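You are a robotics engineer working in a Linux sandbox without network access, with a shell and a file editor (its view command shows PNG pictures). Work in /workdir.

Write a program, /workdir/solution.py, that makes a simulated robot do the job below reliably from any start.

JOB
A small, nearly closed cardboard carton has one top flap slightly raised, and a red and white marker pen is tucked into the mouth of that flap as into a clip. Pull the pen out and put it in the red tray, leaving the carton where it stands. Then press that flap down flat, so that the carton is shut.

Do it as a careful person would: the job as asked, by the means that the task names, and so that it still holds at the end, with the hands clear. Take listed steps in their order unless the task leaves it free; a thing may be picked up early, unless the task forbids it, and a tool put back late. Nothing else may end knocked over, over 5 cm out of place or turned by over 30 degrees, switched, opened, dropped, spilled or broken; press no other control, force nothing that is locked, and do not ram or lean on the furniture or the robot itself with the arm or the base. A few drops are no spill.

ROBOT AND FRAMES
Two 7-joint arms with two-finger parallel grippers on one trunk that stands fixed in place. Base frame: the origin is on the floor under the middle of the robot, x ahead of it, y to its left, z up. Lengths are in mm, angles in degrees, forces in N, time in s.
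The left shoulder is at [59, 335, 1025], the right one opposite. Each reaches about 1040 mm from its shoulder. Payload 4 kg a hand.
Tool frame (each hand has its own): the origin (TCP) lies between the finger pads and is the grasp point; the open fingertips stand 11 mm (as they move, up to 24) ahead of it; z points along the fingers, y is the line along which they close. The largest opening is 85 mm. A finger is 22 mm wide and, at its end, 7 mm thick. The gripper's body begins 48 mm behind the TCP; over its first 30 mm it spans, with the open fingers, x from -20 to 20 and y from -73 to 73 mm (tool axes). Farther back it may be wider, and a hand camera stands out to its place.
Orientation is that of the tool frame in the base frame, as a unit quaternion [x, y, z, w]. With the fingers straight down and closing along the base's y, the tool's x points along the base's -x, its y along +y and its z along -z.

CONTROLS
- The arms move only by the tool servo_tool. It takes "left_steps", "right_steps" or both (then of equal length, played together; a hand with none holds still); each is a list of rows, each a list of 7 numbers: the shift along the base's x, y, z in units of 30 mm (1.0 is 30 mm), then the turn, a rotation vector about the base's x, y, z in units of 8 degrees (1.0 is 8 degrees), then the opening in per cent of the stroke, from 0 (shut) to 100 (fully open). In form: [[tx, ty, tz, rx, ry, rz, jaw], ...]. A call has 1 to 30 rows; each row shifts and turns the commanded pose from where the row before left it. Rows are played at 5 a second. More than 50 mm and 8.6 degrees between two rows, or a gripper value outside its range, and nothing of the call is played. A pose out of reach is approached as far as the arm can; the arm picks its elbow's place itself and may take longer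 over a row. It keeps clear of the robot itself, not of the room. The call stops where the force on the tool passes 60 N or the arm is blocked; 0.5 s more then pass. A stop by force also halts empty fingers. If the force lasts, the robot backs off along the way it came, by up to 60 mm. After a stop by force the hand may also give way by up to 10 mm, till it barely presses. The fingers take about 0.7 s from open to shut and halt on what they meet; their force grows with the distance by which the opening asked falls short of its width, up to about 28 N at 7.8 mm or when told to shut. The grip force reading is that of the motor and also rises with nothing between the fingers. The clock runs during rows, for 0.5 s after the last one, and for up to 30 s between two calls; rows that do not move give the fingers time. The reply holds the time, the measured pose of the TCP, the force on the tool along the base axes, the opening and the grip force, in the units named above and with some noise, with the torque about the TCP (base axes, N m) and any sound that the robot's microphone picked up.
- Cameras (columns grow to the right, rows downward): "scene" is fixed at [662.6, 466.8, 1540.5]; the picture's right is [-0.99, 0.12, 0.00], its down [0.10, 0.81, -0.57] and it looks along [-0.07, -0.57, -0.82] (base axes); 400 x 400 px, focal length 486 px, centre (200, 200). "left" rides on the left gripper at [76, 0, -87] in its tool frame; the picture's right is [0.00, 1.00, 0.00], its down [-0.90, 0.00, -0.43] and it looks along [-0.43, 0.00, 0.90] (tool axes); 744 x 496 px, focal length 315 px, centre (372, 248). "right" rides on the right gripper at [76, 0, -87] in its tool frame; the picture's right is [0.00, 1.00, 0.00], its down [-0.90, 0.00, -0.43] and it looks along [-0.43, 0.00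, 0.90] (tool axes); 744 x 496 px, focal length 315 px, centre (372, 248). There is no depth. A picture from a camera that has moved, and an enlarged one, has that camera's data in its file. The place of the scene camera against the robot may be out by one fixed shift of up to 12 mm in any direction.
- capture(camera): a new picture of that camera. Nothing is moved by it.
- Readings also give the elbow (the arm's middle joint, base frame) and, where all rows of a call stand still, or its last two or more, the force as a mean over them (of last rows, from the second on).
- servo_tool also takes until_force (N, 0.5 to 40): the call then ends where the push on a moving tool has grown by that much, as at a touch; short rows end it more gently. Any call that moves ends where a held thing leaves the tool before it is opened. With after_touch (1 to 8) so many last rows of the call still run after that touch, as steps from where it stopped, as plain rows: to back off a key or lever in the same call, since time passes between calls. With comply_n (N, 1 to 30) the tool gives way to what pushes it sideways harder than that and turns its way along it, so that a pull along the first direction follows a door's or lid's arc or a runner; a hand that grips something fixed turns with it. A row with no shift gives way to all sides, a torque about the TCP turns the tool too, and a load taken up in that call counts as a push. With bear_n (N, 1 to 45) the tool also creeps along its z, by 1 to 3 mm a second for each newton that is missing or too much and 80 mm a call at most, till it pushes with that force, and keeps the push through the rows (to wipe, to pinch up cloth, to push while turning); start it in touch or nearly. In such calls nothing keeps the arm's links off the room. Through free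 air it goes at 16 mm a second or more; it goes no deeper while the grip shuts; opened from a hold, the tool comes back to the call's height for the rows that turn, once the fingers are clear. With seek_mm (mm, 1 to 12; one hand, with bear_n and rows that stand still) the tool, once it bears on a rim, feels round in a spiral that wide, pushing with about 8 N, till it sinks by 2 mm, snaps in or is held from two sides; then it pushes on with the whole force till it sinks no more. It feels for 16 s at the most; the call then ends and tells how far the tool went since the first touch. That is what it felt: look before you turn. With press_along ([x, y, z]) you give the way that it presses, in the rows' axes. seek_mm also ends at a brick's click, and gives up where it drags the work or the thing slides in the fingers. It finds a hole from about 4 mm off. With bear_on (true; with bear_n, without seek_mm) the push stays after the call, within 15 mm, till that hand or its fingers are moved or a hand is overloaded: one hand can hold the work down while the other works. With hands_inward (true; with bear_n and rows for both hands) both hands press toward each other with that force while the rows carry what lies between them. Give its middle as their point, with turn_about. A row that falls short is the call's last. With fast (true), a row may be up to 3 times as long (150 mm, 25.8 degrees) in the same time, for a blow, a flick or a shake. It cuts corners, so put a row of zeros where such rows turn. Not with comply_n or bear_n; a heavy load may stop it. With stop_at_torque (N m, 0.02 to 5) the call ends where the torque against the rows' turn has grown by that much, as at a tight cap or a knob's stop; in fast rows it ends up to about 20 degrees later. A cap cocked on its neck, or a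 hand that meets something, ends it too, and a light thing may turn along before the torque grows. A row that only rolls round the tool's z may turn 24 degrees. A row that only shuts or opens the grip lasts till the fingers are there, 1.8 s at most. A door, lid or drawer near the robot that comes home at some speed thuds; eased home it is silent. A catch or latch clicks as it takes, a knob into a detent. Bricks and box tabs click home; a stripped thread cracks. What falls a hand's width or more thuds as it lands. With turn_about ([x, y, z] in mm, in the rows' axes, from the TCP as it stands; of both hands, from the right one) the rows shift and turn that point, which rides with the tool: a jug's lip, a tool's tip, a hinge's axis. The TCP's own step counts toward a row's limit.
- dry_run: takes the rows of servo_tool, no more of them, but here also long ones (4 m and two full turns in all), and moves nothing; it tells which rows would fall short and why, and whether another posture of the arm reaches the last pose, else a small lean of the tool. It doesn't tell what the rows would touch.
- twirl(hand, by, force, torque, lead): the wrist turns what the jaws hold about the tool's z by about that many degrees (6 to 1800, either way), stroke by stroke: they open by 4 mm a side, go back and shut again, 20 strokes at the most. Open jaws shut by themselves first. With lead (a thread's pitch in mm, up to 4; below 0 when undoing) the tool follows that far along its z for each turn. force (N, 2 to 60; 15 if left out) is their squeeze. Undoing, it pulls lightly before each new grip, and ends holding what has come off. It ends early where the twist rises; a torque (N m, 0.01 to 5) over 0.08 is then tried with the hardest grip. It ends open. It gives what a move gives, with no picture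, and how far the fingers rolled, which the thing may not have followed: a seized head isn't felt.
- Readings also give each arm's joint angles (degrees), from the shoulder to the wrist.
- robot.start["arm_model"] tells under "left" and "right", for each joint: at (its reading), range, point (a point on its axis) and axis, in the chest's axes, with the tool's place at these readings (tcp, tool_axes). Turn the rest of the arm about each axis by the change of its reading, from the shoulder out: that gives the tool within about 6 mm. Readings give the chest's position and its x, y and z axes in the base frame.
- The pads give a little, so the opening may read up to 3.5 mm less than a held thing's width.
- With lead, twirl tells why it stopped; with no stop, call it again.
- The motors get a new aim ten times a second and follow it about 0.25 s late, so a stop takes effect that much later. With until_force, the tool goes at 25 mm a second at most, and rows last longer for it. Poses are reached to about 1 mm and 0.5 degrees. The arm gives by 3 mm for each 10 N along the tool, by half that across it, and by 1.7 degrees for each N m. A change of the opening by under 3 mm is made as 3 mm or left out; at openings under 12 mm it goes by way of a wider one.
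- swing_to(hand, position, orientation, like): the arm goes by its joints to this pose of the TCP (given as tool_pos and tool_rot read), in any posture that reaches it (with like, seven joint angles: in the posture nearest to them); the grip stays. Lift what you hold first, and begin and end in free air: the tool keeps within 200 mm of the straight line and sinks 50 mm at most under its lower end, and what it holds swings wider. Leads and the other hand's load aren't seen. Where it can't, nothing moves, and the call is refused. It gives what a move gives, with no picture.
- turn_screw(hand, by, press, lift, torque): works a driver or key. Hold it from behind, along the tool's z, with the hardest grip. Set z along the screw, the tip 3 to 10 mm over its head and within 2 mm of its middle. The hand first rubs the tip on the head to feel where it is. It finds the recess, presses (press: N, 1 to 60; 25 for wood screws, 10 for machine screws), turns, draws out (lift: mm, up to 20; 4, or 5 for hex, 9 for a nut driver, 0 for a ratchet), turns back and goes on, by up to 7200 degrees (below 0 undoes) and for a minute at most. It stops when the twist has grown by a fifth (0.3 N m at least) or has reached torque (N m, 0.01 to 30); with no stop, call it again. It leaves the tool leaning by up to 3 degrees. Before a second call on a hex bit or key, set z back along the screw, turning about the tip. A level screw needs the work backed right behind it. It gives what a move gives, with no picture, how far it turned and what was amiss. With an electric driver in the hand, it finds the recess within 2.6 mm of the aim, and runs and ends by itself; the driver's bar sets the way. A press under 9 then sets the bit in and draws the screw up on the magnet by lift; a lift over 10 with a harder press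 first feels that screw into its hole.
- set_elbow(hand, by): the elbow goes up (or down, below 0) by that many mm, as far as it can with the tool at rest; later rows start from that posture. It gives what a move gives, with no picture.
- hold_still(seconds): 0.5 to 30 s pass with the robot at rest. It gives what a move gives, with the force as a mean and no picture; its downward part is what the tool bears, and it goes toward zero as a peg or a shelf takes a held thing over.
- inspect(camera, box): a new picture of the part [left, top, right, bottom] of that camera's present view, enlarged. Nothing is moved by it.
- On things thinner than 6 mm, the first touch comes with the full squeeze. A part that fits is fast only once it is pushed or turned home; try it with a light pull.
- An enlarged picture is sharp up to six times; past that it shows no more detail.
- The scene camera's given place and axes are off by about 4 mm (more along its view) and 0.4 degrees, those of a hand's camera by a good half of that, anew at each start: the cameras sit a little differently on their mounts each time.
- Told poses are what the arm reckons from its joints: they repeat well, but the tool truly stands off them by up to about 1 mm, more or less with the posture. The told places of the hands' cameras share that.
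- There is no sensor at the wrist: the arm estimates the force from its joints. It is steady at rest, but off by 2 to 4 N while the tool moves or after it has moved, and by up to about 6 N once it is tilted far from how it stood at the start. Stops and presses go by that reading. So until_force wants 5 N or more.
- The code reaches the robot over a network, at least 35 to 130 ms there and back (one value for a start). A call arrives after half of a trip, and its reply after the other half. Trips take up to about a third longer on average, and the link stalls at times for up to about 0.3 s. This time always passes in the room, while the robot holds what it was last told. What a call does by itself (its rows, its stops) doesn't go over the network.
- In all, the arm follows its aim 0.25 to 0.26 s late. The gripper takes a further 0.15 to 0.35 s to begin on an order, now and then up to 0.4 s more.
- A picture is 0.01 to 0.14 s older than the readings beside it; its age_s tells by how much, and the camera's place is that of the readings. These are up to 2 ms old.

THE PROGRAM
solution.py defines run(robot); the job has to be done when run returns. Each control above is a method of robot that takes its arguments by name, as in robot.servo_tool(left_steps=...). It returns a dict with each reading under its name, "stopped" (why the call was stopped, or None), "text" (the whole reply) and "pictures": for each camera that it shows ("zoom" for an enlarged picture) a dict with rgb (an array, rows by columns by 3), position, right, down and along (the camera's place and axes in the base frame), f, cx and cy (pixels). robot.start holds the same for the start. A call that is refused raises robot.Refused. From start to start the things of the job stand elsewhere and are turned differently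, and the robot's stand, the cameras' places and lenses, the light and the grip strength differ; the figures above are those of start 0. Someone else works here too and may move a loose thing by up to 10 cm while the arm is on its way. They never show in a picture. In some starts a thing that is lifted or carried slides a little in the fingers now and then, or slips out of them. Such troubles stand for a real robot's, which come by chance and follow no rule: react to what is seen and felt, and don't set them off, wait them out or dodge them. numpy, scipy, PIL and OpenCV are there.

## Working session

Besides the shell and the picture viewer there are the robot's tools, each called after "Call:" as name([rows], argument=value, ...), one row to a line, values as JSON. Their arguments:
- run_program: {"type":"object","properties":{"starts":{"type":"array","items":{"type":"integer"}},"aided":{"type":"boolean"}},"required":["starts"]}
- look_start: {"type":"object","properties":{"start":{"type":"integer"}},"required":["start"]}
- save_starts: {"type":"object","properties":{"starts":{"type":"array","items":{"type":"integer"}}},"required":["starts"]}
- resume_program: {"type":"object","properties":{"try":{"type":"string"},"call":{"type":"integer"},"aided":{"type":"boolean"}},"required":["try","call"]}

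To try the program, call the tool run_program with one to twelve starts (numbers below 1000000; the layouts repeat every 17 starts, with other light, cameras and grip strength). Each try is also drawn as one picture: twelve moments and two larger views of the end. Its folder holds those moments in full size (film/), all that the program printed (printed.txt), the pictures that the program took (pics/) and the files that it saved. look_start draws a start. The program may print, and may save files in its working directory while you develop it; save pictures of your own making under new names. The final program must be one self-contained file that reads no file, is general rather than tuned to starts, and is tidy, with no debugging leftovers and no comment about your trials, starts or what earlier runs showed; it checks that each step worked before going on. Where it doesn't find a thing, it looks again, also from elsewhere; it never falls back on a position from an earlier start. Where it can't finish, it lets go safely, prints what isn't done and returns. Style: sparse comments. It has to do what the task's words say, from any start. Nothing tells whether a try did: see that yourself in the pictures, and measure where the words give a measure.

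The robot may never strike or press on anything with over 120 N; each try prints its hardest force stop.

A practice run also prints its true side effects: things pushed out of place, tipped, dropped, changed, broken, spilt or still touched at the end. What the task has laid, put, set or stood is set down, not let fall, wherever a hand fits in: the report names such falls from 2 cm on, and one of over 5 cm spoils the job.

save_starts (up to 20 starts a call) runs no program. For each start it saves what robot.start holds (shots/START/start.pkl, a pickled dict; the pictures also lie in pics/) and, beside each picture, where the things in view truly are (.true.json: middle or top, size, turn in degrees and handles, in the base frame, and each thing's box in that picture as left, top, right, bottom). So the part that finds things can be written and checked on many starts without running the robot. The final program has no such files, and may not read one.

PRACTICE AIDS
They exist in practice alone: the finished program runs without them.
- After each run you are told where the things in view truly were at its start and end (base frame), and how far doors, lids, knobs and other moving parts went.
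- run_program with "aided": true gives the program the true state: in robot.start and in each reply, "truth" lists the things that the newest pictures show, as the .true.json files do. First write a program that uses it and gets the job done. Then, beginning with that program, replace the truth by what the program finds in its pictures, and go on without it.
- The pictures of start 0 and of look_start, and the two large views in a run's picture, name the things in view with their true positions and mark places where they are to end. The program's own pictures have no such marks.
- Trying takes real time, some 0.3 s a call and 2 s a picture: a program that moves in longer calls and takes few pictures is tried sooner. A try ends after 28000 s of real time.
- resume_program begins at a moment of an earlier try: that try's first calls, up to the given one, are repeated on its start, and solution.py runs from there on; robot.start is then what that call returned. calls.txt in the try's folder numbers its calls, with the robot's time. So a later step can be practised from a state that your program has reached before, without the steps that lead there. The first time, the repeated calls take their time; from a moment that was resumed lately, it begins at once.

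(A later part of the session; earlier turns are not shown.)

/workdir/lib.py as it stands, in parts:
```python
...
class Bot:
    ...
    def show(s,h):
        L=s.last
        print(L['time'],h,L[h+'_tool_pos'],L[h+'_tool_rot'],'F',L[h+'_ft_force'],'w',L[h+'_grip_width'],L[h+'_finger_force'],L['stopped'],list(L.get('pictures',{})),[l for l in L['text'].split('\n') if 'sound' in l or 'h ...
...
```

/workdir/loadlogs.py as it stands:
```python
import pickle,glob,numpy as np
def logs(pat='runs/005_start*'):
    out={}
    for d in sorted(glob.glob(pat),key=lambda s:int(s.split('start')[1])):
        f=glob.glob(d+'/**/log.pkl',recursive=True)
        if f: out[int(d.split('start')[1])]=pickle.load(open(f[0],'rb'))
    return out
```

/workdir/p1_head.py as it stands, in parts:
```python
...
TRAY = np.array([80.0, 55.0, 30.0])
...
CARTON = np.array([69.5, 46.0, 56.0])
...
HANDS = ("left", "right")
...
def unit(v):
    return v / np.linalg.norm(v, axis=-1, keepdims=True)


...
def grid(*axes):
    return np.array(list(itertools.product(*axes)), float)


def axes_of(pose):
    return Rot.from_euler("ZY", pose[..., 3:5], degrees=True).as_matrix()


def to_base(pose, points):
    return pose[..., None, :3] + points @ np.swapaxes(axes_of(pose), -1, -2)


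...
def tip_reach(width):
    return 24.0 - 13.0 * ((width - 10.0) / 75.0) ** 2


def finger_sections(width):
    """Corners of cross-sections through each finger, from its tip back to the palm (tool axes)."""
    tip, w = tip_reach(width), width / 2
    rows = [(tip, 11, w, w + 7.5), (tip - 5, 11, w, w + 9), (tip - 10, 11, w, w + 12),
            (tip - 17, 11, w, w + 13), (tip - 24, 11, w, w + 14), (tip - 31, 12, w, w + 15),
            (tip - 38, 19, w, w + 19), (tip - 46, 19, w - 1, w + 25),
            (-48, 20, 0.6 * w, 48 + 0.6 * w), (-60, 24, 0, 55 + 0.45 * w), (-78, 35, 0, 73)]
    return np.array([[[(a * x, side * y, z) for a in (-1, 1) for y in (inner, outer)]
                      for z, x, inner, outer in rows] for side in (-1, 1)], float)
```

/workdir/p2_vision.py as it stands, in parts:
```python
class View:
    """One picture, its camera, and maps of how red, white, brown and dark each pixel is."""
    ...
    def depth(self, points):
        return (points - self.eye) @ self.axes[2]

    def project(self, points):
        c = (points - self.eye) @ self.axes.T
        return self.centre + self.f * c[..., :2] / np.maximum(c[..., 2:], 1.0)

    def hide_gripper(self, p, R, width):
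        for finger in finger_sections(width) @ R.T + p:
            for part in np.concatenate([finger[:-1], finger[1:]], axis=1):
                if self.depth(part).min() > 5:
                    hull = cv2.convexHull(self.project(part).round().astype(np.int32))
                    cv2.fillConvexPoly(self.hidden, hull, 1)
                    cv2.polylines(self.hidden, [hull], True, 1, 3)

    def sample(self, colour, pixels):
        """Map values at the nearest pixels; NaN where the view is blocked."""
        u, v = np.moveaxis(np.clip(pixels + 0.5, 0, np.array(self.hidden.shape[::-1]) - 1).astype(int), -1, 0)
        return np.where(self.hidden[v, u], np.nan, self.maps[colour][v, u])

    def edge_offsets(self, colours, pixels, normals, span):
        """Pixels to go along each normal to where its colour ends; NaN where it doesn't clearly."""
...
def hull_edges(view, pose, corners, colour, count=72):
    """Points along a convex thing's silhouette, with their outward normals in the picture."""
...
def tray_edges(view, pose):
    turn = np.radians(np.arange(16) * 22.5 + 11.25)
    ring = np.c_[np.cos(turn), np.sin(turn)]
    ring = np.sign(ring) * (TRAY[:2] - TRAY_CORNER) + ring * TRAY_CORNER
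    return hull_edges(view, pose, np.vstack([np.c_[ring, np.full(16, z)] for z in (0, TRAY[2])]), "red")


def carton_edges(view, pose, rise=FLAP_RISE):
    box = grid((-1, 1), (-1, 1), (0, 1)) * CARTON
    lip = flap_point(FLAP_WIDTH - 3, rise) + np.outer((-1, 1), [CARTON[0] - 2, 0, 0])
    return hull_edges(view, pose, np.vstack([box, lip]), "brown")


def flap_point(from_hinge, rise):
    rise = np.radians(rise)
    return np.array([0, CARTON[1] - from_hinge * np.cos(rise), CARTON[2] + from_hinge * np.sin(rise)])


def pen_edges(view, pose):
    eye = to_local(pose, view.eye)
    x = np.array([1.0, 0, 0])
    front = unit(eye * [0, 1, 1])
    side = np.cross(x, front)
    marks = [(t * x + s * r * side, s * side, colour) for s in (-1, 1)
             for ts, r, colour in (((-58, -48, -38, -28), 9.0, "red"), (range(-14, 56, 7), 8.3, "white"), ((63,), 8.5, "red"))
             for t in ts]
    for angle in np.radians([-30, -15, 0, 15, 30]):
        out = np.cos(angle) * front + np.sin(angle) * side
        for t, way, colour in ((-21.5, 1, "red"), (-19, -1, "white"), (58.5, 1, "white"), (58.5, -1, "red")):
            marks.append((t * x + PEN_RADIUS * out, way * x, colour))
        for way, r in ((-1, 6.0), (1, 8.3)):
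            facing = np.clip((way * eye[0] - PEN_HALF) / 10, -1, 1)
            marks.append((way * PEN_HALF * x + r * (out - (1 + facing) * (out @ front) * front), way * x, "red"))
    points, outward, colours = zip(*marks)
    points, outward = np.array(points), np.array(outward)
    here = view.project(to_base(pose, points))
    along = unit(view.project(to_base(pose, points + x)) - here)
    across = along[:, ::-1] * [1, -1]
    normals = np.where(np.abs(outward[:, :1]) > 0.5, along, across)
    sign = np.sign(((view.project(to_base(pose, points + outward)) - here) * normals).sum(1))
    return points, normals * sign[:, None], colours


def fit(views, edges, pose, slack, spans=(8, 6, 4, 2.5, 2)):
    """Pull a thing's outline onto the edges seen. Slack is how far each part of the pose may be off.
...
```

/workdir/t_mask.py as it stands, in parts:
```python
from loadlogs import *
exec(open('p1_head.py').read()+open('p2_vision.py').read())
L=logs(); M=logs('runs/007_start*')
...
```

View /workdir/m.png

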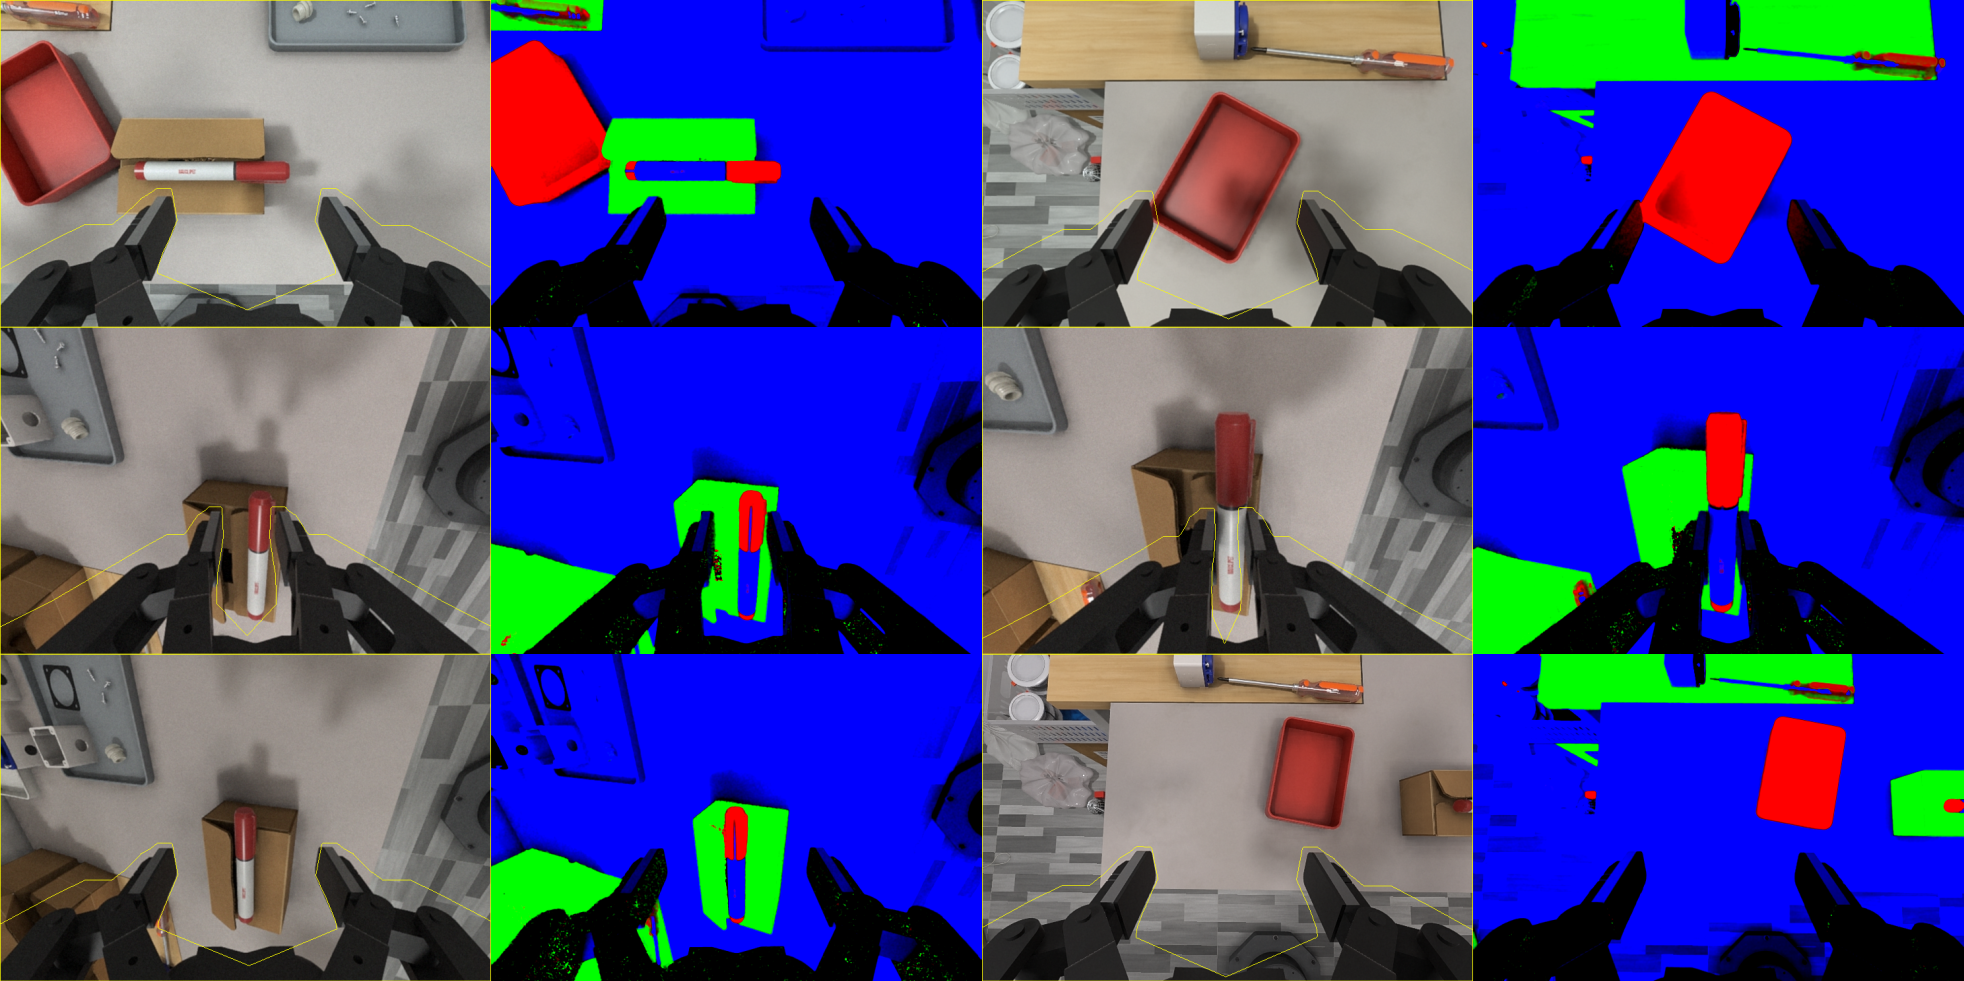

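```bash
cd /workdir && python - <<'E'
s=open('p1_head.py').read()
s=s.replace("(-48, 20, 0.6 * w, 48 + 0.6 * w), (-60, 24, 0, 55 + 0.45 * w), (-78, 35, 0, 73)]","(-48, 20, 0.9 * w, 48 + 0.6 * w), (-53, 21, 0.8 * w, 50 + 0.55 * w), (-54, 21, 0, 50 + 0.55 * w),\n            (-78, 35, 0, 73)]")
open('p1_head.py','w').write(s)
E
cat >> p2_vision.py <<'E'
def camera_shift(picture, p, R, width):
    """How far a hand's camera sits off its told place (tool axes), from where the fingertips show."""
    tip, points, outward = tip_reach(width), [], []
    for y in (-width / 2, width / 2):
        points += [(x, y, tip) for x in np.linspace(-8, 8, 8)] + [(-11, y, tip - z) for z in np.linspace(4, 33, 10)]
        outward += [(0, 0, 1)] * 8 + [(-1, 0, 0)] * 10
    points, outward = np.array(points) @ R.T, np.array(outward) @ R.T
    view = View(picture)
    here = view.project(p + points)
    normals = unit(view.project(p + points + np.cross(outward, R[:, 1])) - here)[:, ::-1] * [1, -1]
    normals *= np.sign(((view.project(p + points + outward) - here) * normals).sum(1))[:, None]
    pose, share = fit([view], lambda *_: (points, normals, ["dark"] * len(points)),
                      np.r_[p, 0, 0], (8, 8, 8, 0.01, 0.01), spans=(6, 5, 3, 2, 1))
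    return (p - pose[:3]) @ R, share


E
cat > t_fit.py <<'E'
from loadlogs import *
import time
exec(open('p1_head.py').read()+open('p2_vision.py').read())
np.set_printoptions(precision=1,suppress=True,linewidth=200)
L=logs()
def truth(log):
    T={t['name']:t for e in log for t in e['truth'] if 'centre' in t}
    pen=np.array([*T['marker pen']['centre'],90,0.]); c=T['screw carton']['centre']; t=T['red reject tray']
    return pen,np.array([c[0],c[1],780,-90,0.]),np.array([*t['centre'][:2],780,t['yaw'],0.])
rng=np.random.default_rng(0)
if __name__=='__main__':
  for k,log in L.items():
    pen,box,tray=truth(log); S={}
    for h in HANDS:
        r=[camera_shift(e['pic'],*e['pose'][h],e['w'][h]) for e in log if e['cam']==h]
        print(k,h,*[f"{s} {q:.2f}" for s,q in r]); S[h]=r[0][0]
    def V(i,cal=1):
        e=log[i]; h=e['cam']; v=View(e['pic'],cal*e['pose'][h][1]@S[h]); v.hide_gripper(*e['pose'][h],e['w'][h]); return v
    def f(ids,ed,t,sl,cal=1):
        p,q=fit([V(i,cal) for i in ids],ed,t+rng.uniform(-1,1,5)*[3,3,3,2,0],sl); return f"{p-t} {q:.2f}"
    print('   pen',*[f(i,pen_edges,pen,(20,20,20,20,3)) for i in ([1],[3],[5],[1,5])],'raw',f([3],pen_edges,pen,(20,20,20,20,3),0))
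    print('   box',*[f(i,carton_edges,box,(20,20,20,20,.01)) for i in ([1],[5])],' tray',*[f(i,tray_edges,tray,(20,20,20,20,.01)) for i in ([0],[6])])
E
python t_fit.py
```

```text
1 left [-3.1 -1.3  2.4] 1.00 [-3.1 -1.6  2.7] 0.81
1 right [ 0.1 -0.2  2. ] 1.00 [ 0.7 -0.5  1.5] 1.00 [-0.3 -0.6  1.5] 1.00 [ 0.3 -1.6  1.8] 1.00
   pen [-0.9 -0.2  5.  -1.   3.3] 0.93 [-0.2  0.8  1.3 -0.5  2.4] 0.88 [-2.9 -3.6  5.8 -1.1  2.3] 0.77 [-0.8  0.   1.2 -0.4 -0.1] 0.88 raw [-1.3  0.6  3.  -0.5  2.4] 0.88
   box [-0.6 -0.  -4.7 -0.   0. ] 0.83 [-0.8  3.  -3.4 -0.1  0. ] 0.92  tray [ 0.   1.8  2.1  0.3 -0. ] 1.00 [-0.4 -0.2  1.7  0.2 -0. ] 0.94
2 left [-0.5  2.4 -1.9] 1.00 [-0.5  2.9 -1.7] 1.00
2 right [-2.1 -3.6  4.3] 1.00 [-1.4 -3.4  4.3] 1.00 [-0.7 -1.9  3.1] 0.94 [-2.5 -2.7  5. ] 1.00
   pen [-1.9  0.3  5.4 -1.7  3.5] 0.92 [-0.5  1.3  0.7 -0.5  2.2] 0.90 [ 0.  -4.1  6.4 -1.2  2.3] 0.83 [ 1.2  0.7  0.2 -0.4 -0.5] 0.68 raw [-0.8 -2.3  5.5 -0.5  2.2] 0.90
   box [ 1.   1.3 -6.8 -0.   0. ] 0.86 [ 2.5  2.7 -3.2 -0.1 -0. ] 0.90  tray [-1.3  0.9  4.1 -0.1 -0. ] 1.00 [-0.2 -0.   2.  -0.1  0. ] 1.00
3 left [ 2.5 -0.4 -0.8] 1.00 [ 2.8 -0.5 -1.2] 0.89
3 right [-3.7  1.   4.7] 1.00 [-3.5  1.4  5. ] 1.00 [-4.2  1.3  4.8] 0.97 [-3.1  0.4  5.2] 0.97
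   pen [0.2 0.8 5.6 0.2 2.7] 0.87 [ 0.2  1.7  2.1 -0.   1.7] 0.92 [-1.6 -3.1  6.3 -1.   2.4] 0.82 [ 0.2  0.9  1.2  0.  -0. ] 0.83 raw [ 1.1  2.7  8.  -0.   1.7] 0.92
   box [-0.9  1.5 -2.7  0.3 -0. ] 0.71 [ 0.6  2.9 -2.8  0.2 -0. ] 0.90  tray [-0.6 -0.3  3.  -0.5 -0. ] 1.00 [-0.5 -0.4  1.2 -0.5 -0. ] 0.94
4 left [-3.  -0.5  2. ] 1.00 [-2.6 -0.5  1.5] 1.00
4 right [-0.7 -0.8 -1.6] 1.00 [-0.8 -0.9 -2.2] 1.00 [-0.2 -0.5 -1.9] 0.97 [-1.   0.3 -1.2] 1.00
   pen [ 1.   0.1  3.3 -0.8  1.5] 1.00 [ 1.6 -0.   2.3 -0.4  2.2] 0.92 [ 0.5 -4.4  5.9 -1.   2.1] 0.88 [ 2.1 -0.1  1.  -0.3  0.2] 0.98 raw [ 3.1 -0.8  1.3 -0.4  2.2] 0.92
   box [ 2.7 -0.9 -4.8  0.2  0. ] 0.92 [ 2.3  1.  -2.4  0.1 -0. ] 0.90  tray [-0.2 -1.3  0.2 -0.2  0. ] 1.00 [-0.6 -0.9  2.  -0.2 -0. ] 1.00
5 left [-0.2  0.2  0. ] 0.94 [0.5 0.8 0.1] 1.00
5 right [-2.3 -2.5  3. ] 1.00 [-2.7 -2.5  1.7] 1.00 [-2.2 -1.1  2.1] 0.97 [-3.2 -2.2  2.6] 1.00
   pen [ 0.2  0.6  2.3 -0.8  2.4] 1.00 [ 1.4  0.4  1.1 -0.4  2.2] 0.90 [-0.3 -4.3  4.  -0.9  2. ] 0.87 [ 1.1  0.3 -0.9 -0.4  0.3] 0.93 raw [ 1.9 -2.1  4.9 -0.4  2.2] 0.90
   box [ 0.4 -0.5 -4.6 -0.1  0. ] 0.90 [ 1.   0.4 -3.5  0.1 -0. ] 0.90  tray [-0.4  1.3  1.9 -0.   0. ] 0.76 [-1.2  0.7  1.3  0.1  0. ] 1.00
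6 left [-1.5 -1.2  2.2] 1.00 [-1.4 -1.2  1.2] 0.83
6 right [0.2 0.1 1.6] 1.00 [1.  0.8 1. ] 1.00 [1.  1.  1.1] 0.97 [-0.2  0.5  1.6] 1.00
   pen [ 0.4  0.2  1.3 -0.1  1.3] 0.87 [ 0.5  0.9  1.2 -0.3  2.1] 0.93 [-0.2 -3.3  4.6 -0.8  1.6] 0.88 [ 0.8 -0.4  1.6 -0.1  0.6] 0.88 raw [-0.4  0.9  2.4 -0.3  2.1] 0.93
   box [-0.6  0.5 -2.9  0.2 -0. ] 0.69 [ 0.9  1.2 -2.1  0.2 -0. ] 0.90  tray [-1.8  0.2  2.6 -0.3  0. ] 1.00 [-1.1 -0.3  0.7 -0.2 -0. ] 0.93
9 left [1.7 2.  1.1] 1.00 [1.5 1.9 0.7] 0.92
9 right [-1.6 -0.9  2.1] 1.00 [-1.8 -1.6  1.5] 1.00 [-0.7 -2.7  1.7] 0.97 [-0.1 -0.7  1.9] 1.00
   pen [-0.5 -0.7  5.  -0.5  3.6] 0.97 [ 0.6  0.2  1.4 -0.1  2.5] 0.92 [-0.5 -2.   5.3 -0.7  2.2] 0.87 [-0.1 -0.9  3.9 -0.3  1.8] 0.98 raw [ 0.9 -0.8  4.  -0.1  2.4] 0.92
   box [-0.6 -0.7 -3.7  0.5  0. ] 0.88 [ 1.1  3.3 -3.2  0.4 -0. ] 0.90  tray [-1.7 -0.5 -0.1  0.2  0. ] 1.00 [-0.9 -0.3  0.9  0.2  0. ] 0.94
11 left [-2.4 -1.2  3.4] 1.00 [-1.8 -1.3  2.7] 1.00
11 right [-2.  -3.1  0.4] 1.00 [-2.6 -3.3  0.2] 1.00 [-1.3 -2.6  0.5] 0.97 [-2.3 -1.5  0.9] 1.00
   pen [ 0.3  0.1  5.  -0.9  3. ] 1.00 [ 1.2  0.6  2.1 -0.5  2. ] 0.95 [ 1.2 -3.5  7.3 -1.1  1.9] 0.88 [ 1.6 -0.1  3.4 -0.7  0.7] 0.83 raw [ 2.7 -2.5  3.4 -0.5  2. ] 0.95
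   box [ 0.7  0.8 -3.2 -0.   0. ] 0.86 [ 2.7  1.5  0.  -0.1  0. ] 0.90  tray [-1.1 -3.4 -0.1  0.  -0. ] 1.00 [-1.3 -2.1  0.3 -0.1  0. ] 1.00
14 left [ 0.4 -2.9 -1.7] 0.97 [ 0.8 -1.7 -2. ] 1.00
14 right [ 1.3 -1.6 -1.3] 1.00 [ 1.3 -1.7 -2. ] 1.00 [ 2.1 -1.1 -1.4] 1.00 [ 0.5 -0.7 -1.7] 1.00
   pen [ 1.1 -0.5  2.2 -0.6  1.7] 0.87 [ 1.   0.4  1.3 -0.5  2.4] 0.95 [ 0.1 -4.8  5.  -1.3  2.3] 0.88 [ 1.9 -0.2 -0.4 -0.2  0.1] 0.85 raw [ 0.5 -1.3 -0.4 -0.5  2.4] 0.95
   box [ 1.   0.3 -4.4  0.   0. ] 0.88 [ 2.   0.9 -3.9 -0.  -0. ] 0.90  tray [-0.6  0.6  0.7 -0.2  0. ] 0.83 [-0.6  0.8  1.2 -0.1 -0. ] 1.00
15 left [1.1 1.2 3.8] 1.00 [1.2 1.  3.8] 0.97
15 right [ 0.   0.  -2.4] 1.00 [-0.5  0.9 -2.9] 1.00 [ 0.  -1.4 -2. ] 0.97 [ 1.1  0.6 -2.3] 1.00
   pen [ 0.4  1.   4.8 -0.5  3.2] 0.95 [ 1.1  1.8  2.4 -0.   2.8] 0.87 [-0.5 -2.9  6.8 -0.8  2.6] 0.82 [ 1.   1.   2.  -0.1  0.4] 0.98 raw [ 2.3  1.8  0.4 -0.   2.8] 0.87
   box [ 0.6  1.  -3.7  0.5  0. ] 0.86 [ 1.8  3.8 -3.2  0.4 -0. ] 0.90  tray [-0.2  0.7  3.1 -0.   0. ] 0.90 [ 0.4  0.9  2.7  0.  -0. ] 1.00
```

```bash
cd /workdir && cat > t_res.py <<'E'
from t_fit import *
from collections import defaultdict
G=defaultdict(list)
for k,log in L.items():
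    pen,box,tray=truth(log); S={}
    for h in HANDS:
        S[h]=np.mean([camera_shift(e['pic'],*e['pose'][h],e['w'][h])[0] for e in log if e['cam']==h],0)
    for i,e in enumerate(log):
        h=e['cam']
        if h=='scene': continue
        v=View(e['pic'],e['pose'][h][1]@S[h]); v.hide_gripper(*e['pose'][h],e['w'][h])
        for name,ed,pose in (('pen',pen_edges,pen),('box',carton_edges,box),('tray',tray_edges,tray)):
            if (name=='tray')!=(h=='left'): continue
            P,N,C=ed(v,pose); W=to_base(pose,P); sc=v.f/v.depth(W)
            o=v.edge_offsets(C,v.project(W),N,4*sc.mean())
            for p,c,oo,s in zip(P,C,o,sc):
                if not np.isfinite(oo): continue
                if name=='pen': key=(name,c,p[0] if p[0] in(-21.5,-19,58.5,67.5,-67.5) else ('side',int(np.sign(p[1])),p[0]>60))
                elif name=='tray': key=(name,'top' if p[2]>29 else 'bot' if p[2]<1 else 'mid')
                else: key=(name,'lip' if p[2]>57 else 'top' if p[2]>55 else 'bot' if p[2]<1 else 'mid', 'end%+d'%np.sign(p[0]) if abs(p[0])>67 else 'side%+d'%np.sign(p[1]))
                G[key].append((i,oo,s))
for key in sorted(G,key=str):
    a=np.array(G[key]); print(key,*[f"| v{int(i)} n{(a[:,0]==i).sum()} {np.median(a[a[:,0]==i,1]):+.1f}px s{a[a[:,0]==i,2].mean():.1f}" for i in np.unique(a[:,0])])
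E
python t_res.py | sed 's/np.float64//g; s/np.False_/F/; s/np.True_/T/'
```

```text
('box', 'bot', 'end+1') | v1 n68 -0.2px s0.9 | v4 n4 -0.5px s1.5 | v5 n133 -1.1px s1.3
('box', 'bot', 'end-1') | v1 n3 -0.7px s0.9
('box', 'bot', 'side-1') | v1 n142 -0.4px s0.9 | v4 n135 -0.8px s1.7 | v5 n160 -1.5px s1.2
('box', 'lip', 'end+1') | v1 n20 +0.3px s1.1 | v4 n60 -0.8px s1.8
('box', 'lip', 'end-1') | v1 n107 -2.7px s1.1 | v3 n94 -3.6px s1.7 | v5 n79 -2.1px s1.3
('box', 'mid', 'end+1') | v1 n23 -0.6px s1.0 | v4 n16 -0.8px s1.6 | v5 n57 -1.1px s1.4
('box', 'mid', 'end-1') | v1 n28 -0.4px s1.0 | v5 n66 -0.9px s1.2
('box', 'top', 'end+1') | v1 n10 -1.3px s1.1 | v3 n112 +0.1px s1.6 | v4 n20 -0.9px s1.7
('box', 'top', 'end-1') | v1 n15 -3.1px s1.1 | v3 n10 -4.2px s1.6 | v5 n10 -1.1px s1.2
('box', 'top', 'side+1') | v1 n201 -0.9px s1.1 | v3 n201 -1.3px s1.6 | v4 n144 -1.8px s1.8 | v5 n160 -0.6px s1.3
('box', 'top', 'side-1') | v1 n23 +0.2px s1.1 | v3 n148 -0.5px s1.6
('pen', 'red', ('side', -1, F)) | v1 n40 +1.7px s1.1 | v3 n40 +2.1px s1.7 | v4 n40 +3.9px s1.9 | v5 n39 +4.8px s1.7
('pen', 'red', ('side', -1, T)) | v1 n9 +2.5px s1.1 | v3 n8 +2.2px s1.7
('pen', 'red', ('side', 1, F)) | v1 n40 +0.7px s1.1 | v3 n40 +0.9px s1.7 | v4 n40 +0.6px s1.9 | v5 n40 +0.2px s1.7
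('pen', 'red', ('side', 1, T)) | v1 n8 -0.7px s1.1 | v3 n8 -2.2px s1.7
('pen', 'red', (-21.5)) | v1 n50 +1.8px s1.2 | v3 n50 +2.1px s1.7 | v4 n50 +1.0px s2.0 | v5 n41 +2.3px s1.7
('pen', 'red', (-67.5)) | v1 n50 +0.0px s1.1 | v3 n50 -0.0px s1.7 | v4 n50 +1.5px s1.8 | v5 n50 +0.3px s1.7
('pen', 'red', (58.5)) | v1 n48 -1.2px s1.2 | v3 n46 -1.0px s1.7 | v5 n50 -1.1px s1.4
('pen', 'red', (67.5)) | v1 n46 -0.3px s1.2 | v3 n42 -0.8px s1.7 | v5 n47 -0.6px s1.4
('pen', 'white', ('side', -1, F)) | v1 n100 +1.4px s1.1 | v3 n100 +2.0px s1.7 | v4 n94 +3.0px s2.2 | v5 n100 +3.0px s1.5
('pen', 'white', ('side', 1, F)) | v1 n95 -0.2px s1.1 | v3 n100 -1.3px s1.7 | v4 n94 -1.4px s2.2 | v5 n98 -1.5px s1.5
('pen', 'white', (-19.0)) | v1 n50 +0.2px s1.2 | v3 n50 -0.2px s1.7 | v4 n50 +0.5px s2.1 | v5 n43 +0.4px s1.6
('pen', 'white', (58.5)) | v1 n48 +1.0px s1.2 | v3 n46 +1.0px s1.7 | v5 n50 +1.0px s1.4
('tray', 'bot') | v0 n166 -0.1px s0.9
('tray', 'mid') | v0 n20 +0.3px s1.0
('tray', 'top') | v0 n498 +0.6px s1.0 | v6 n702 +0.8px s1.4
```

```bash
cd /workdir && python - <<'E'
s=open('p2_vision.py').read()
s=s.replace('(((-58, -48, -38, -28), 9.0, "red"), (range(-14, 56, 7), 8.3, "white"), ((63,), 8.5, "red"))','(((-56, -42, -28), 9.8, "red"), (range(-14, 56, 7), 8.6, "white"))')
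s=s.replace('((-21.5, 1, "red"), (-19, -1, "white"), (58.5, 1, "white"), (58.5, -1, "red"))','((-20.3, 1, "red"), (-19.1, -1, "white"), (59.2, 1, "white"), (59.2, -1, "red"))')
s=s.replace('((-1, 6.0), (1, 8.3))','((-1, 6.2), (1, 7.8))')
s=s.replace('''    box = grid((-1, 1), (-1, 1), (0, 1)) * CARTON
    lip = flap_point(FLAP_WIDTH - 3, rise) + np.outer((-1, 1), [CARTON[0] - 2, 0, 0])
    return hull_edges(view, pose, np.vstack([box, lip]), "brown")''','''    box = grid((-1, 1), (-1, 1), (0, 1)) * (CARTON - [0.3, 0.5, 1.5])
    lip = [flap_point(FLAP_WIDTH - short, rise) + [end * (CARTON[0] - inset), 0, -1]
           for short, inset in ((8, 2), (1, 8)) for end in (-1, 1)]
    return hull_edges(view, pose, np.vstack([box, lip]), "brown")''')
s=s.replace("ring * TRAY_CORNER\n","ring * (TRAY_CORNER + 0.6)\n")
open('p2_vision.py','w').write(s)
s=open('t_fit.py').read()
s=s.replace("pen=np.array([*T['marker pen']['centre'],90,0.]);","pen=np.array([*T['marker pen']['centre'],90,0.]); pen[0]+=1;")
s=s.replace('''        print(k,h,*[f"{s} {q:.2f}" for s,q in r]); S[h]=r[0][0]''','''        S[h]=r[0][0]''')
open('t_fit.py','w').write(s)
E
python t_fit.py | sed 's/raw.*//'
```

```text
   pen [-1.4 -0.2  1.5 -0.4  0.6] 0.98 [-1.2  0.3 -0.5 -0.4  0.2] 0.95 [-2.5 -1.   2.  -0.5  0.7] 0.88 [-1.7 -0.1  0.8 -0.3  0.1] 0.96 
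   box [-1.1 -0.5 -0.4  0.   0. ] 0.88 [-1.5  1.4 -0.3 -0.1  0. ] 0.92  tray [ 0.8  0.4 -0.4  0.3 -0. ] 1.00 [-0.3 -0.2 -0.1  0.2 -0. ] 0.94
   pen [-1.8  0.3  2.  -0.6  0.7] 1.00 [-1.5  0.8 -1.1 -0.3 -0. ] 0.95 [ 0.4 -1.3  2.6 -0.6  0.6] 0.95 [ 0.5  0.6  0.2 -0.4 -0.3] 0.91 
   box [ 0.   0.6 -2.6 -0.   0. ] 0.86 [ 1.9  1.1 -0.3 -0.1 -0. ] 0.90  tray [-0.7  0.5  1.5 -0.1 -0. ] 1.00 [-0.2  0.   0.1 -0.1  0. ] 1.00
   pen [-0.9  1.   1.8  0.3 -0.2] 0.93 [-0.8  1.3  0.5 -0.   0. ] 0.95 [-1.2 -0.6  2.6 -0.3  0.7] 0.93 [-0.7  0.9  0.9  0.  -0. ] 0.93 
   box [-0.8  0.8  0.6  0.2  0. ] 0.72 [-0.1  1.3  0.3  0.2 -0. ] 0.90  tray [-0.7 -0.4  0.4 -0.5 -0. ] 1.00 [-0.5 -0.4 -0.7 -0.5 -0. ] 0.94
   pen [ 0.5 -0.3  2.  -0.1 -0.1] 1.00 [ 0.6 -0.4  0.7 -0.4  0.5] 0.95 [ 0.8 -2.1  2.6 -0.4  0.6] 0.95 [ 1.3 -0.3  0.6 -0.2 -0.1] 1.00 
   box [ 1.7 -1.  -0.7  0.2  0. ] 0.92 [ 1.6 -0.5  0.7  0.  -0. ] 0.90  tray [ 0.9 -2.4 -2.4 -0.2  0. ] 1.00 [-0.6 -0.9  0.1 -0.2 -0. ] 1.00
   pen [-0.6  0.2  0.8 -0.5  0.6] 1.00 [ 0.4  0.  -0.4 -0.5  0.6] 0.95 [-0.2 -2.2  1.  -0.5  0.6] 0.93 [ 0.3  0.1 -1.4 -0.3 -0.1] 1.00 
   box [-0.  -0.7 -0.8 -0.1  0. ] 0.90 [ 0.4 -1.2 -0.5  0.1 -0. ] 0.90  tray [-0.3 -0.  -0.7 -0.   0. ] 0.76 [-1.2  0.7 -0.6  0.1  0. ] 1.00
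   pen [-0.8  1.  -2.1 -0.2 -0.4] 0.88 [-0.5  0.6 -0.4 -0.4  0.5] 0.95 [-0.1 -1.2  1.7 -0.4  0.4] 0.96 [-0.2 -0.7  1.4 -0.3  0.4] 0.93 
   box [-0.5 -0.7  0.5  0.1 -0. ] 0.71 [ 0.3 -0.3  0.8  0.2 -0. ] 0.90  tray [-1.5  0.1 -0.1 -0.3  0. ] 1.00 [-1.  -0.3 -1.2 -0.2 -0. ] 0.93
   pen [-1.  -0.6  1.4  0.1  1.1] 1.00 [-0.4 -0.3 -0.2 -0.1  0.5] 0.95 [-0.3  0.4  1.8 -0.2  0.7] 0.93 [-1.  -1.1  3.5 -0.2  1.5] 1.00 
   box [-0.9 -1.3 -0.1  0.5  0. ] 0.88 [ 0.4  1.7 -0.1  0.4 -0. ] 0.90  tray [-0.8 -0.  -2.8  0.2  0. ] 1.00 [-0.9 -0.3 -1.   0.2  0. ] 0.94
   pen [-0.3  0.2  2.1 -0.5  0.9] 1.00 [ 0.2  0.3  0.5 -0.6  0.4] 0.95 [ 1.3 -1.4  4.3 -0.6  0.6] 0.95 [ 1.1 -0.2  3.1 -0.5  0.4] 0.93 
   box [0.4 0.1 0.3 0.  0. ] 0.88 [ 2.1 -0.   3.1 -0.1 -0. ] 0.90  tray [-0.3 -4.4 -2.7 -0.   0. ] 1.00 [-1.3 -2.1 -1.6 -0.1  0. ] 1.00
   pen [ 0.6  0.3 -1.7 -0.3 -0.4] 0.95 [-0.   0.  -0.4 -0.5  0.5] 0.95 [ 0.5 -2.3  1.4 -0.7  0.8] 0.95 [ 1.  -0.3 -0.8 -0.4 -0. ] 0.93 
   box [ 0.6 -0.9 -0.7  0.   0. ] 0.88 [ 1.4 -0.7 -0.8 -0.  -0. ] 0.90  tray [-0.6  1.5 -2.  -0.2  0. ] 0.83 [-0.6  0.8 -0.7 -0.1 -0. ] 1.00
   pen [-0.   1.   1.2  0.1  0.3] 1.00 [ 0.1  1.4  0.5 -0.   0.5] 0.95 [-0.1 -0.2  3.  -0.2  0.9] 0.95 [ 0.1  0.8  1.8 -0.   0.5] 1.00 
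   box [ 0.3  0.3 -0.   0.5  0. ] 0.88 [ 1.1  2.1 -0.1  0.4 -0. ] 0.90  tray [ 0.1  1.5  0.5 -0.1  0. ] 0.90 [ 0.4  0.9  0.8 -0.   0. ] 1.00
```

```bash
cd /workdir && python - <<'E'
s=open('p1_head.py').read()
s=s.replace('''    return Rot.from_euler("ZY", pose[..., 3:5], degrees=True).as_matrix()
''','''    heading, pitch = np.radians(pose[..., 3]), np.radians(pose[..., 4])
    ch, sh, cp, sp = np.cos(heading), np.sin(heading), np.cos(pitch), np.sin(pitch)
    entries = [ch * cp, -sh, ch * sp, sh * cp, ch, sh * sp, -sp, 0 * sp, cp]
    return np.stack(entries, -1).reshape(pose.shape[:-1] + (3, 3))
''')
open('p1_head.py','w').write(s)
E
cat > p3_search.py <<'E'
def agreement(views, poses, colour, wanted, points):
    """Per pose, how well the views show (or lack) a colour at some points of the thing."""
    seen = np.array([view.sample(colour, view.project(to_base(poses, points))) for view in views])
    seen = seen if wanted else 1 - seen
    return (np.nansum(seen, axis=(0, -1)) + 0.05) / (np.isfinite(seen).sum(axis=(0, -1)) + 0.1)


def search(views, poses, musts, hints, count=4):
    """The best distinct poses that pass all probes in musts; those in hints only rank them."""
    score = np.zeros(len(poses))
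    for probe in musts:
        value = agreement(views, poses, *probe)
        poses, score = poses[value > 0.4], (score + value)[value > 0.4]
    for probe in hints:
        score += 0.5 * agreement(views, poses, *probe)
    best = []
    while len(poses) and len(best) < count:
        best.append(poses[score.argmax()])
        other = (np.linalg.norm(poses - best[-1], axis=1) > 15)
        poses, score = poses[other], score[other]
    return best


def cells(views, colour, centre, radius, z, step):
    """Places at height z around a centre that show a colour."""
    span = np.arange(-radius, radius + 1, step)
    places = np.stack(np.meshgrid(centre[0] + span, centre[1] + span, [z], [0], [0]), -1).reshape(-1, 5)
    return places[agreement(views, places, colour, True, np.zeros((1, 3))) > 0.55]


def turned(places, headings, pitch=0.0):
    return (places[:, None] + grid([0], [0], [0], headings, [pitch])).reshape(-1, 5)


PEN_PROBES = [("white", True, grid([-13], [0], [6])), ("red", True, grid([63.5], [-4, 4], [5])),
              ("white", True, grid([53], [0], [6])), ("white", True, grid([0, 12, 42], [-3, 3], [6])),
              ("red", True, grid([-26, -43], [-4, 4], [5])), ("red", True, grid([-61], [-3, 3], [4]))]
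PEN_HINTS = [("red", False, grid([-75, 75], [0], [0])), ("red", False, grid([-55, -30], [-14, 14], [0])),
             ("white", False, grid([-10, 20, 50], [-13, 13], [0]))]


def pen_guesses(views, centre, radius, table, headings):
    guesses = []
    lies = [(z, 0) for z in (10, 39, 65)] + [(z, way * pitch) for z, pitch in ((24, 12), (38, 24)) for way in (-1, 1)]
    for z, pitch in lies:
        caps = cells(views, "red", centre, radius, table + z + 43 * np.sin(np.radians(pitch)), 4)
        poses = turned(caps, headings, pitch)
        poses[:, :3] += 43 * axes_of(poses)[..., 0]
        guesses += search(views, poses, PEN_PROBES, PEN_HINTS, 2)
    return search(views, np.array(guesses).reshape(-1, 5), PEN_PROBES, PEN_HINTS)


def box_guesses(views, colour, size, centre, radius, table, headings):
    a, b, z = size[0], size[1], 0.75 * size[2]
    poses = turned(cells(views, colour, centre, radius, table + z, 6), headings) - [0, 0, z, 0, 0]
    inside = [(colour, True, grid([x * (a - 10)], [y * (b - 10)], [z])) for x, y in grid((-1, 1), (-1, 1))]
    rims = [grid([end * (a + 14)], [-30, 0, 30], [z]) for end in (-1, 1)]
    rims += [grid([-50, 0, 50], [side * (b + 14)], [z]) for side in (-1, 1)]
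    edge = np.vstack([grid([-a + 4, a - 4], [-30, 0, 30], [z]), grid([-50, 0, 50], [-b + 4, b - 4], [z])])
    return search(views, poses, inside, [(colour, False, rim) for rim in rims] + [(colour, True, edge)] * 2)


E
cat > t_search.py <<'E'
from t_fit import *
exec(open('p3_search.py').read())
for k,log in L.items():
    pen,box,tray=truth(log); S={}
    for h in HANDS: S[h]=[camera_shift(e['pic'],*e['pose'][h],e['w'][h]) for e in log if e['cam']==h][0][0]
    def V(i):
        e=log[i]; h=e['cam']; v=View(e['pic'],e['pose'][h][1]@S[h]); v.hide_gripper(*e['pose'][h],e['w'][h]); return v
    t0=time.time(); vs=[V(0),V(1)]; T=[time.time()-t0]
    for name,g,ed,t,sl in (('pen',lambda:pen_guesses(vs,(750,0),600,780,np.arange(0,360,4)),pen_edges,pen,(20,20,20,20,3)),
        ('tray',lambda:box_guesses(vs,'red',TRAY,(750,0),600,780,np.arange(0,180,6)),tray_edges,tray,(20,20,20,20,.01)),
        ('box',lambda:box_guesses(vs,'brown',CARTON,pen,50,780,np.arange(-180,0,6)),carton_edges,box,(20,20,20,20,.01))):
        t0=time.time(); G=g(); t1=time.time(); F=[fit(vs,ed,x,sl,(14,10,6,4,2.5,2)) for x in G]; t2=time.time()
        print(k,name,f'{t1-t0:.1f} {t2-t1:.1f}',G[0]-t,max(F,key=lambda f:f[1])[0]-t,[round(float(f[1]),2) for f in F])
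E
python t_search.py
```

```text
1 pen 0.6 0.1 [0.5 2.  0.  2.  0. ] [-0.9  0.7 -2.1 -0.5  0. ] [0.98, 0.98, 0.12, 0.02]
1 tray 0.0 0.1 [ -5.   1.   0. 178.   0.] [  0.2  -0.2  -1.2 180.1   0. ] [1.0, 1.0, 1.0]
1 box 0.0 0.0 [10. 11.  0.  0.  0.] [-0.4 -0.3 -1.6 -0.3  0. ] [0.85, 0.85]
2 pen 0.7 0.1 [-1.5  2.   0.   2.   0. ] [-0.4  1.4 -1.9 -0.4 -0.3] [1.0, 1.0, 0.14, 0.18]
2 tray 0.0 0.1 [ 2. -5.  0.  5.  0.] [-0.5  0.3  0.3 -0.1  0. ] [1.0, 1.0, 1.0, 1.0]
2 box 0.0 0.0 [-14.  -7.   0.   0.   0.] [-0.2  0.1 -1.6 -0.1  0. ] [0.88, 0.88]
3 pen 0.7 0.1 [-2.5  2.   0.  -2.   0. ] [-1.   1.8 -1.4  0.3 -0.8] [0.93, 0.93, 0.16, 0.14]
3 tray 0.0 0.0 [ -5.  -3.   0. 177.   0.] [ -0.9  -0.2   1.  179.5   0. ] [1.0]
3 box 0.0 0.0 [4. 5. 0. 0. 0.] [-0.9  0.9  0.6  0.3 -0. ] [0.71, 0.71]
4 pen 0.7 0.1 [ 1.5 -0.   0.  -2.   0. ] [ 0.5 -0.3  2.  -0.1 -0.1] [1.0, 1.0, 1.0, 1.0]
4 tray 0.0 0.1 [ 2. -2.  0. -2.  0.] [ 0.6 -1.2 -0.2 -0.1  0. ] [1.0, 1.0, 1.0, 1.0]
4 box 0.0 0.1 [-8.  5.  0.  0.  0.] [ 1.2 -1.1  0.   0.5 -0. ] [0.9, 0.9, 0.9]
5 pen 0.8 0.1 [-0.5 -0.   0.  -2.   0. ] [-0.6  0.2  0.8 -0.5  0.6] [1.0, 1.0, 1.0, 1.0]
5 tray 0.0 0.1 [ 5. -2.  0. -2.  0.] [-0.2 -0.2 -1.  -0.   0. ] [0.94, 0.94, 0.94, 0.94]
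5 box 0.0 0.0 [10.  5.  0.  0.  0.] [-0.  -0.5 -1.2  0.  -0. ] [0.9]
6 pen 0.7 0.1 [-2.5  4.   0.  -2.   0. ] [-0.9  1.4 -3.2 -0.1 -0.8] [0.88, 0.18, 0.88, 0.16]
6 tray 0.0 0.0 [ -4.  -1.   0. 180.   0.] [ -1.3   0.   -0.7 179.7  -0. ] [1.0, 1.0]
6 box 0.0 0.1 [4. 5. 0. 0. 0.] [-0.6  0.5 -1.3  0.2 -0. ] [0.71, 0.71, 0.11, 0.71]
9 pen 0.7 0.1 [ 0.5 -2.   0.   2.   0. ] [-0.5  0.1 -1.4 -0.   0.3] [0.98, 0.98, 0.12, 0.11]
9 tray 0.0 0.1 [-6. -3.  0. -1.  0.] [-0.8  0.  -3.   0.1  0. ] [1.0, 1.0, 0.11]
9 box 0.0 0.0 [10. -1.  0.  0.  0.] [-0.5 -1.  -0.7  0.3 -0. ] [0.88]
11 pen 0.7 0.1 [0.5 2.  0.  2.  0. ] [-0.3  0.2  2.  -0.5  1. ] [1.0, 1.0, 0.36, 0.23]
11 tray 0.0 0.1 [-4. -4.  0. -1.  0.] [-0.5 -1.9  2.2  0.2 -0. ] [0.99, 0.99, 0.99, 0.99]
11 box 0.0 0.0 [10. -1.  0.  0.  0.] [-0.7 -0.8  2.1  1.1  0. ] [0.82]
14 pen 0.7 0.1 [-0.5  4.   0.  -2.   0. ] [ 0.7  1.1 -3.6  0.1 -1. ] [0.96, 0.96, 0.23, 0.21]
14 tray 0.0 0.0 [  0.  -3.   0. 183.   0.] [ -0.6   1.5  -2.  179.8  -0. ] [0.83, 0.83, 0.83]
14 box 0.0 0.0 [10.  5.  0.  0.  0.] [ 0.6 -0.  -1.9 -0.  -0. ] [0.88]
15 pen 0.7 0.1 [-0.5  2.   0.  -2.   0. ] [ 0.5  1.8 -1.9  0.  -0.4] [0.98, 1.0, 0.2, 0.14]
15 tray 0.0 0.1 [ -5.   6.   0. 177.   0.] [  0.1   1.5   0.5 179.9  -0. ] [0.9, 0.9, 0.9, 0.15]
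15 box 0.0 0.0 [10.  5.  0.  0.  0.] [ 1.   0.6 -1.1  0.2  0. ] [0.88]
```

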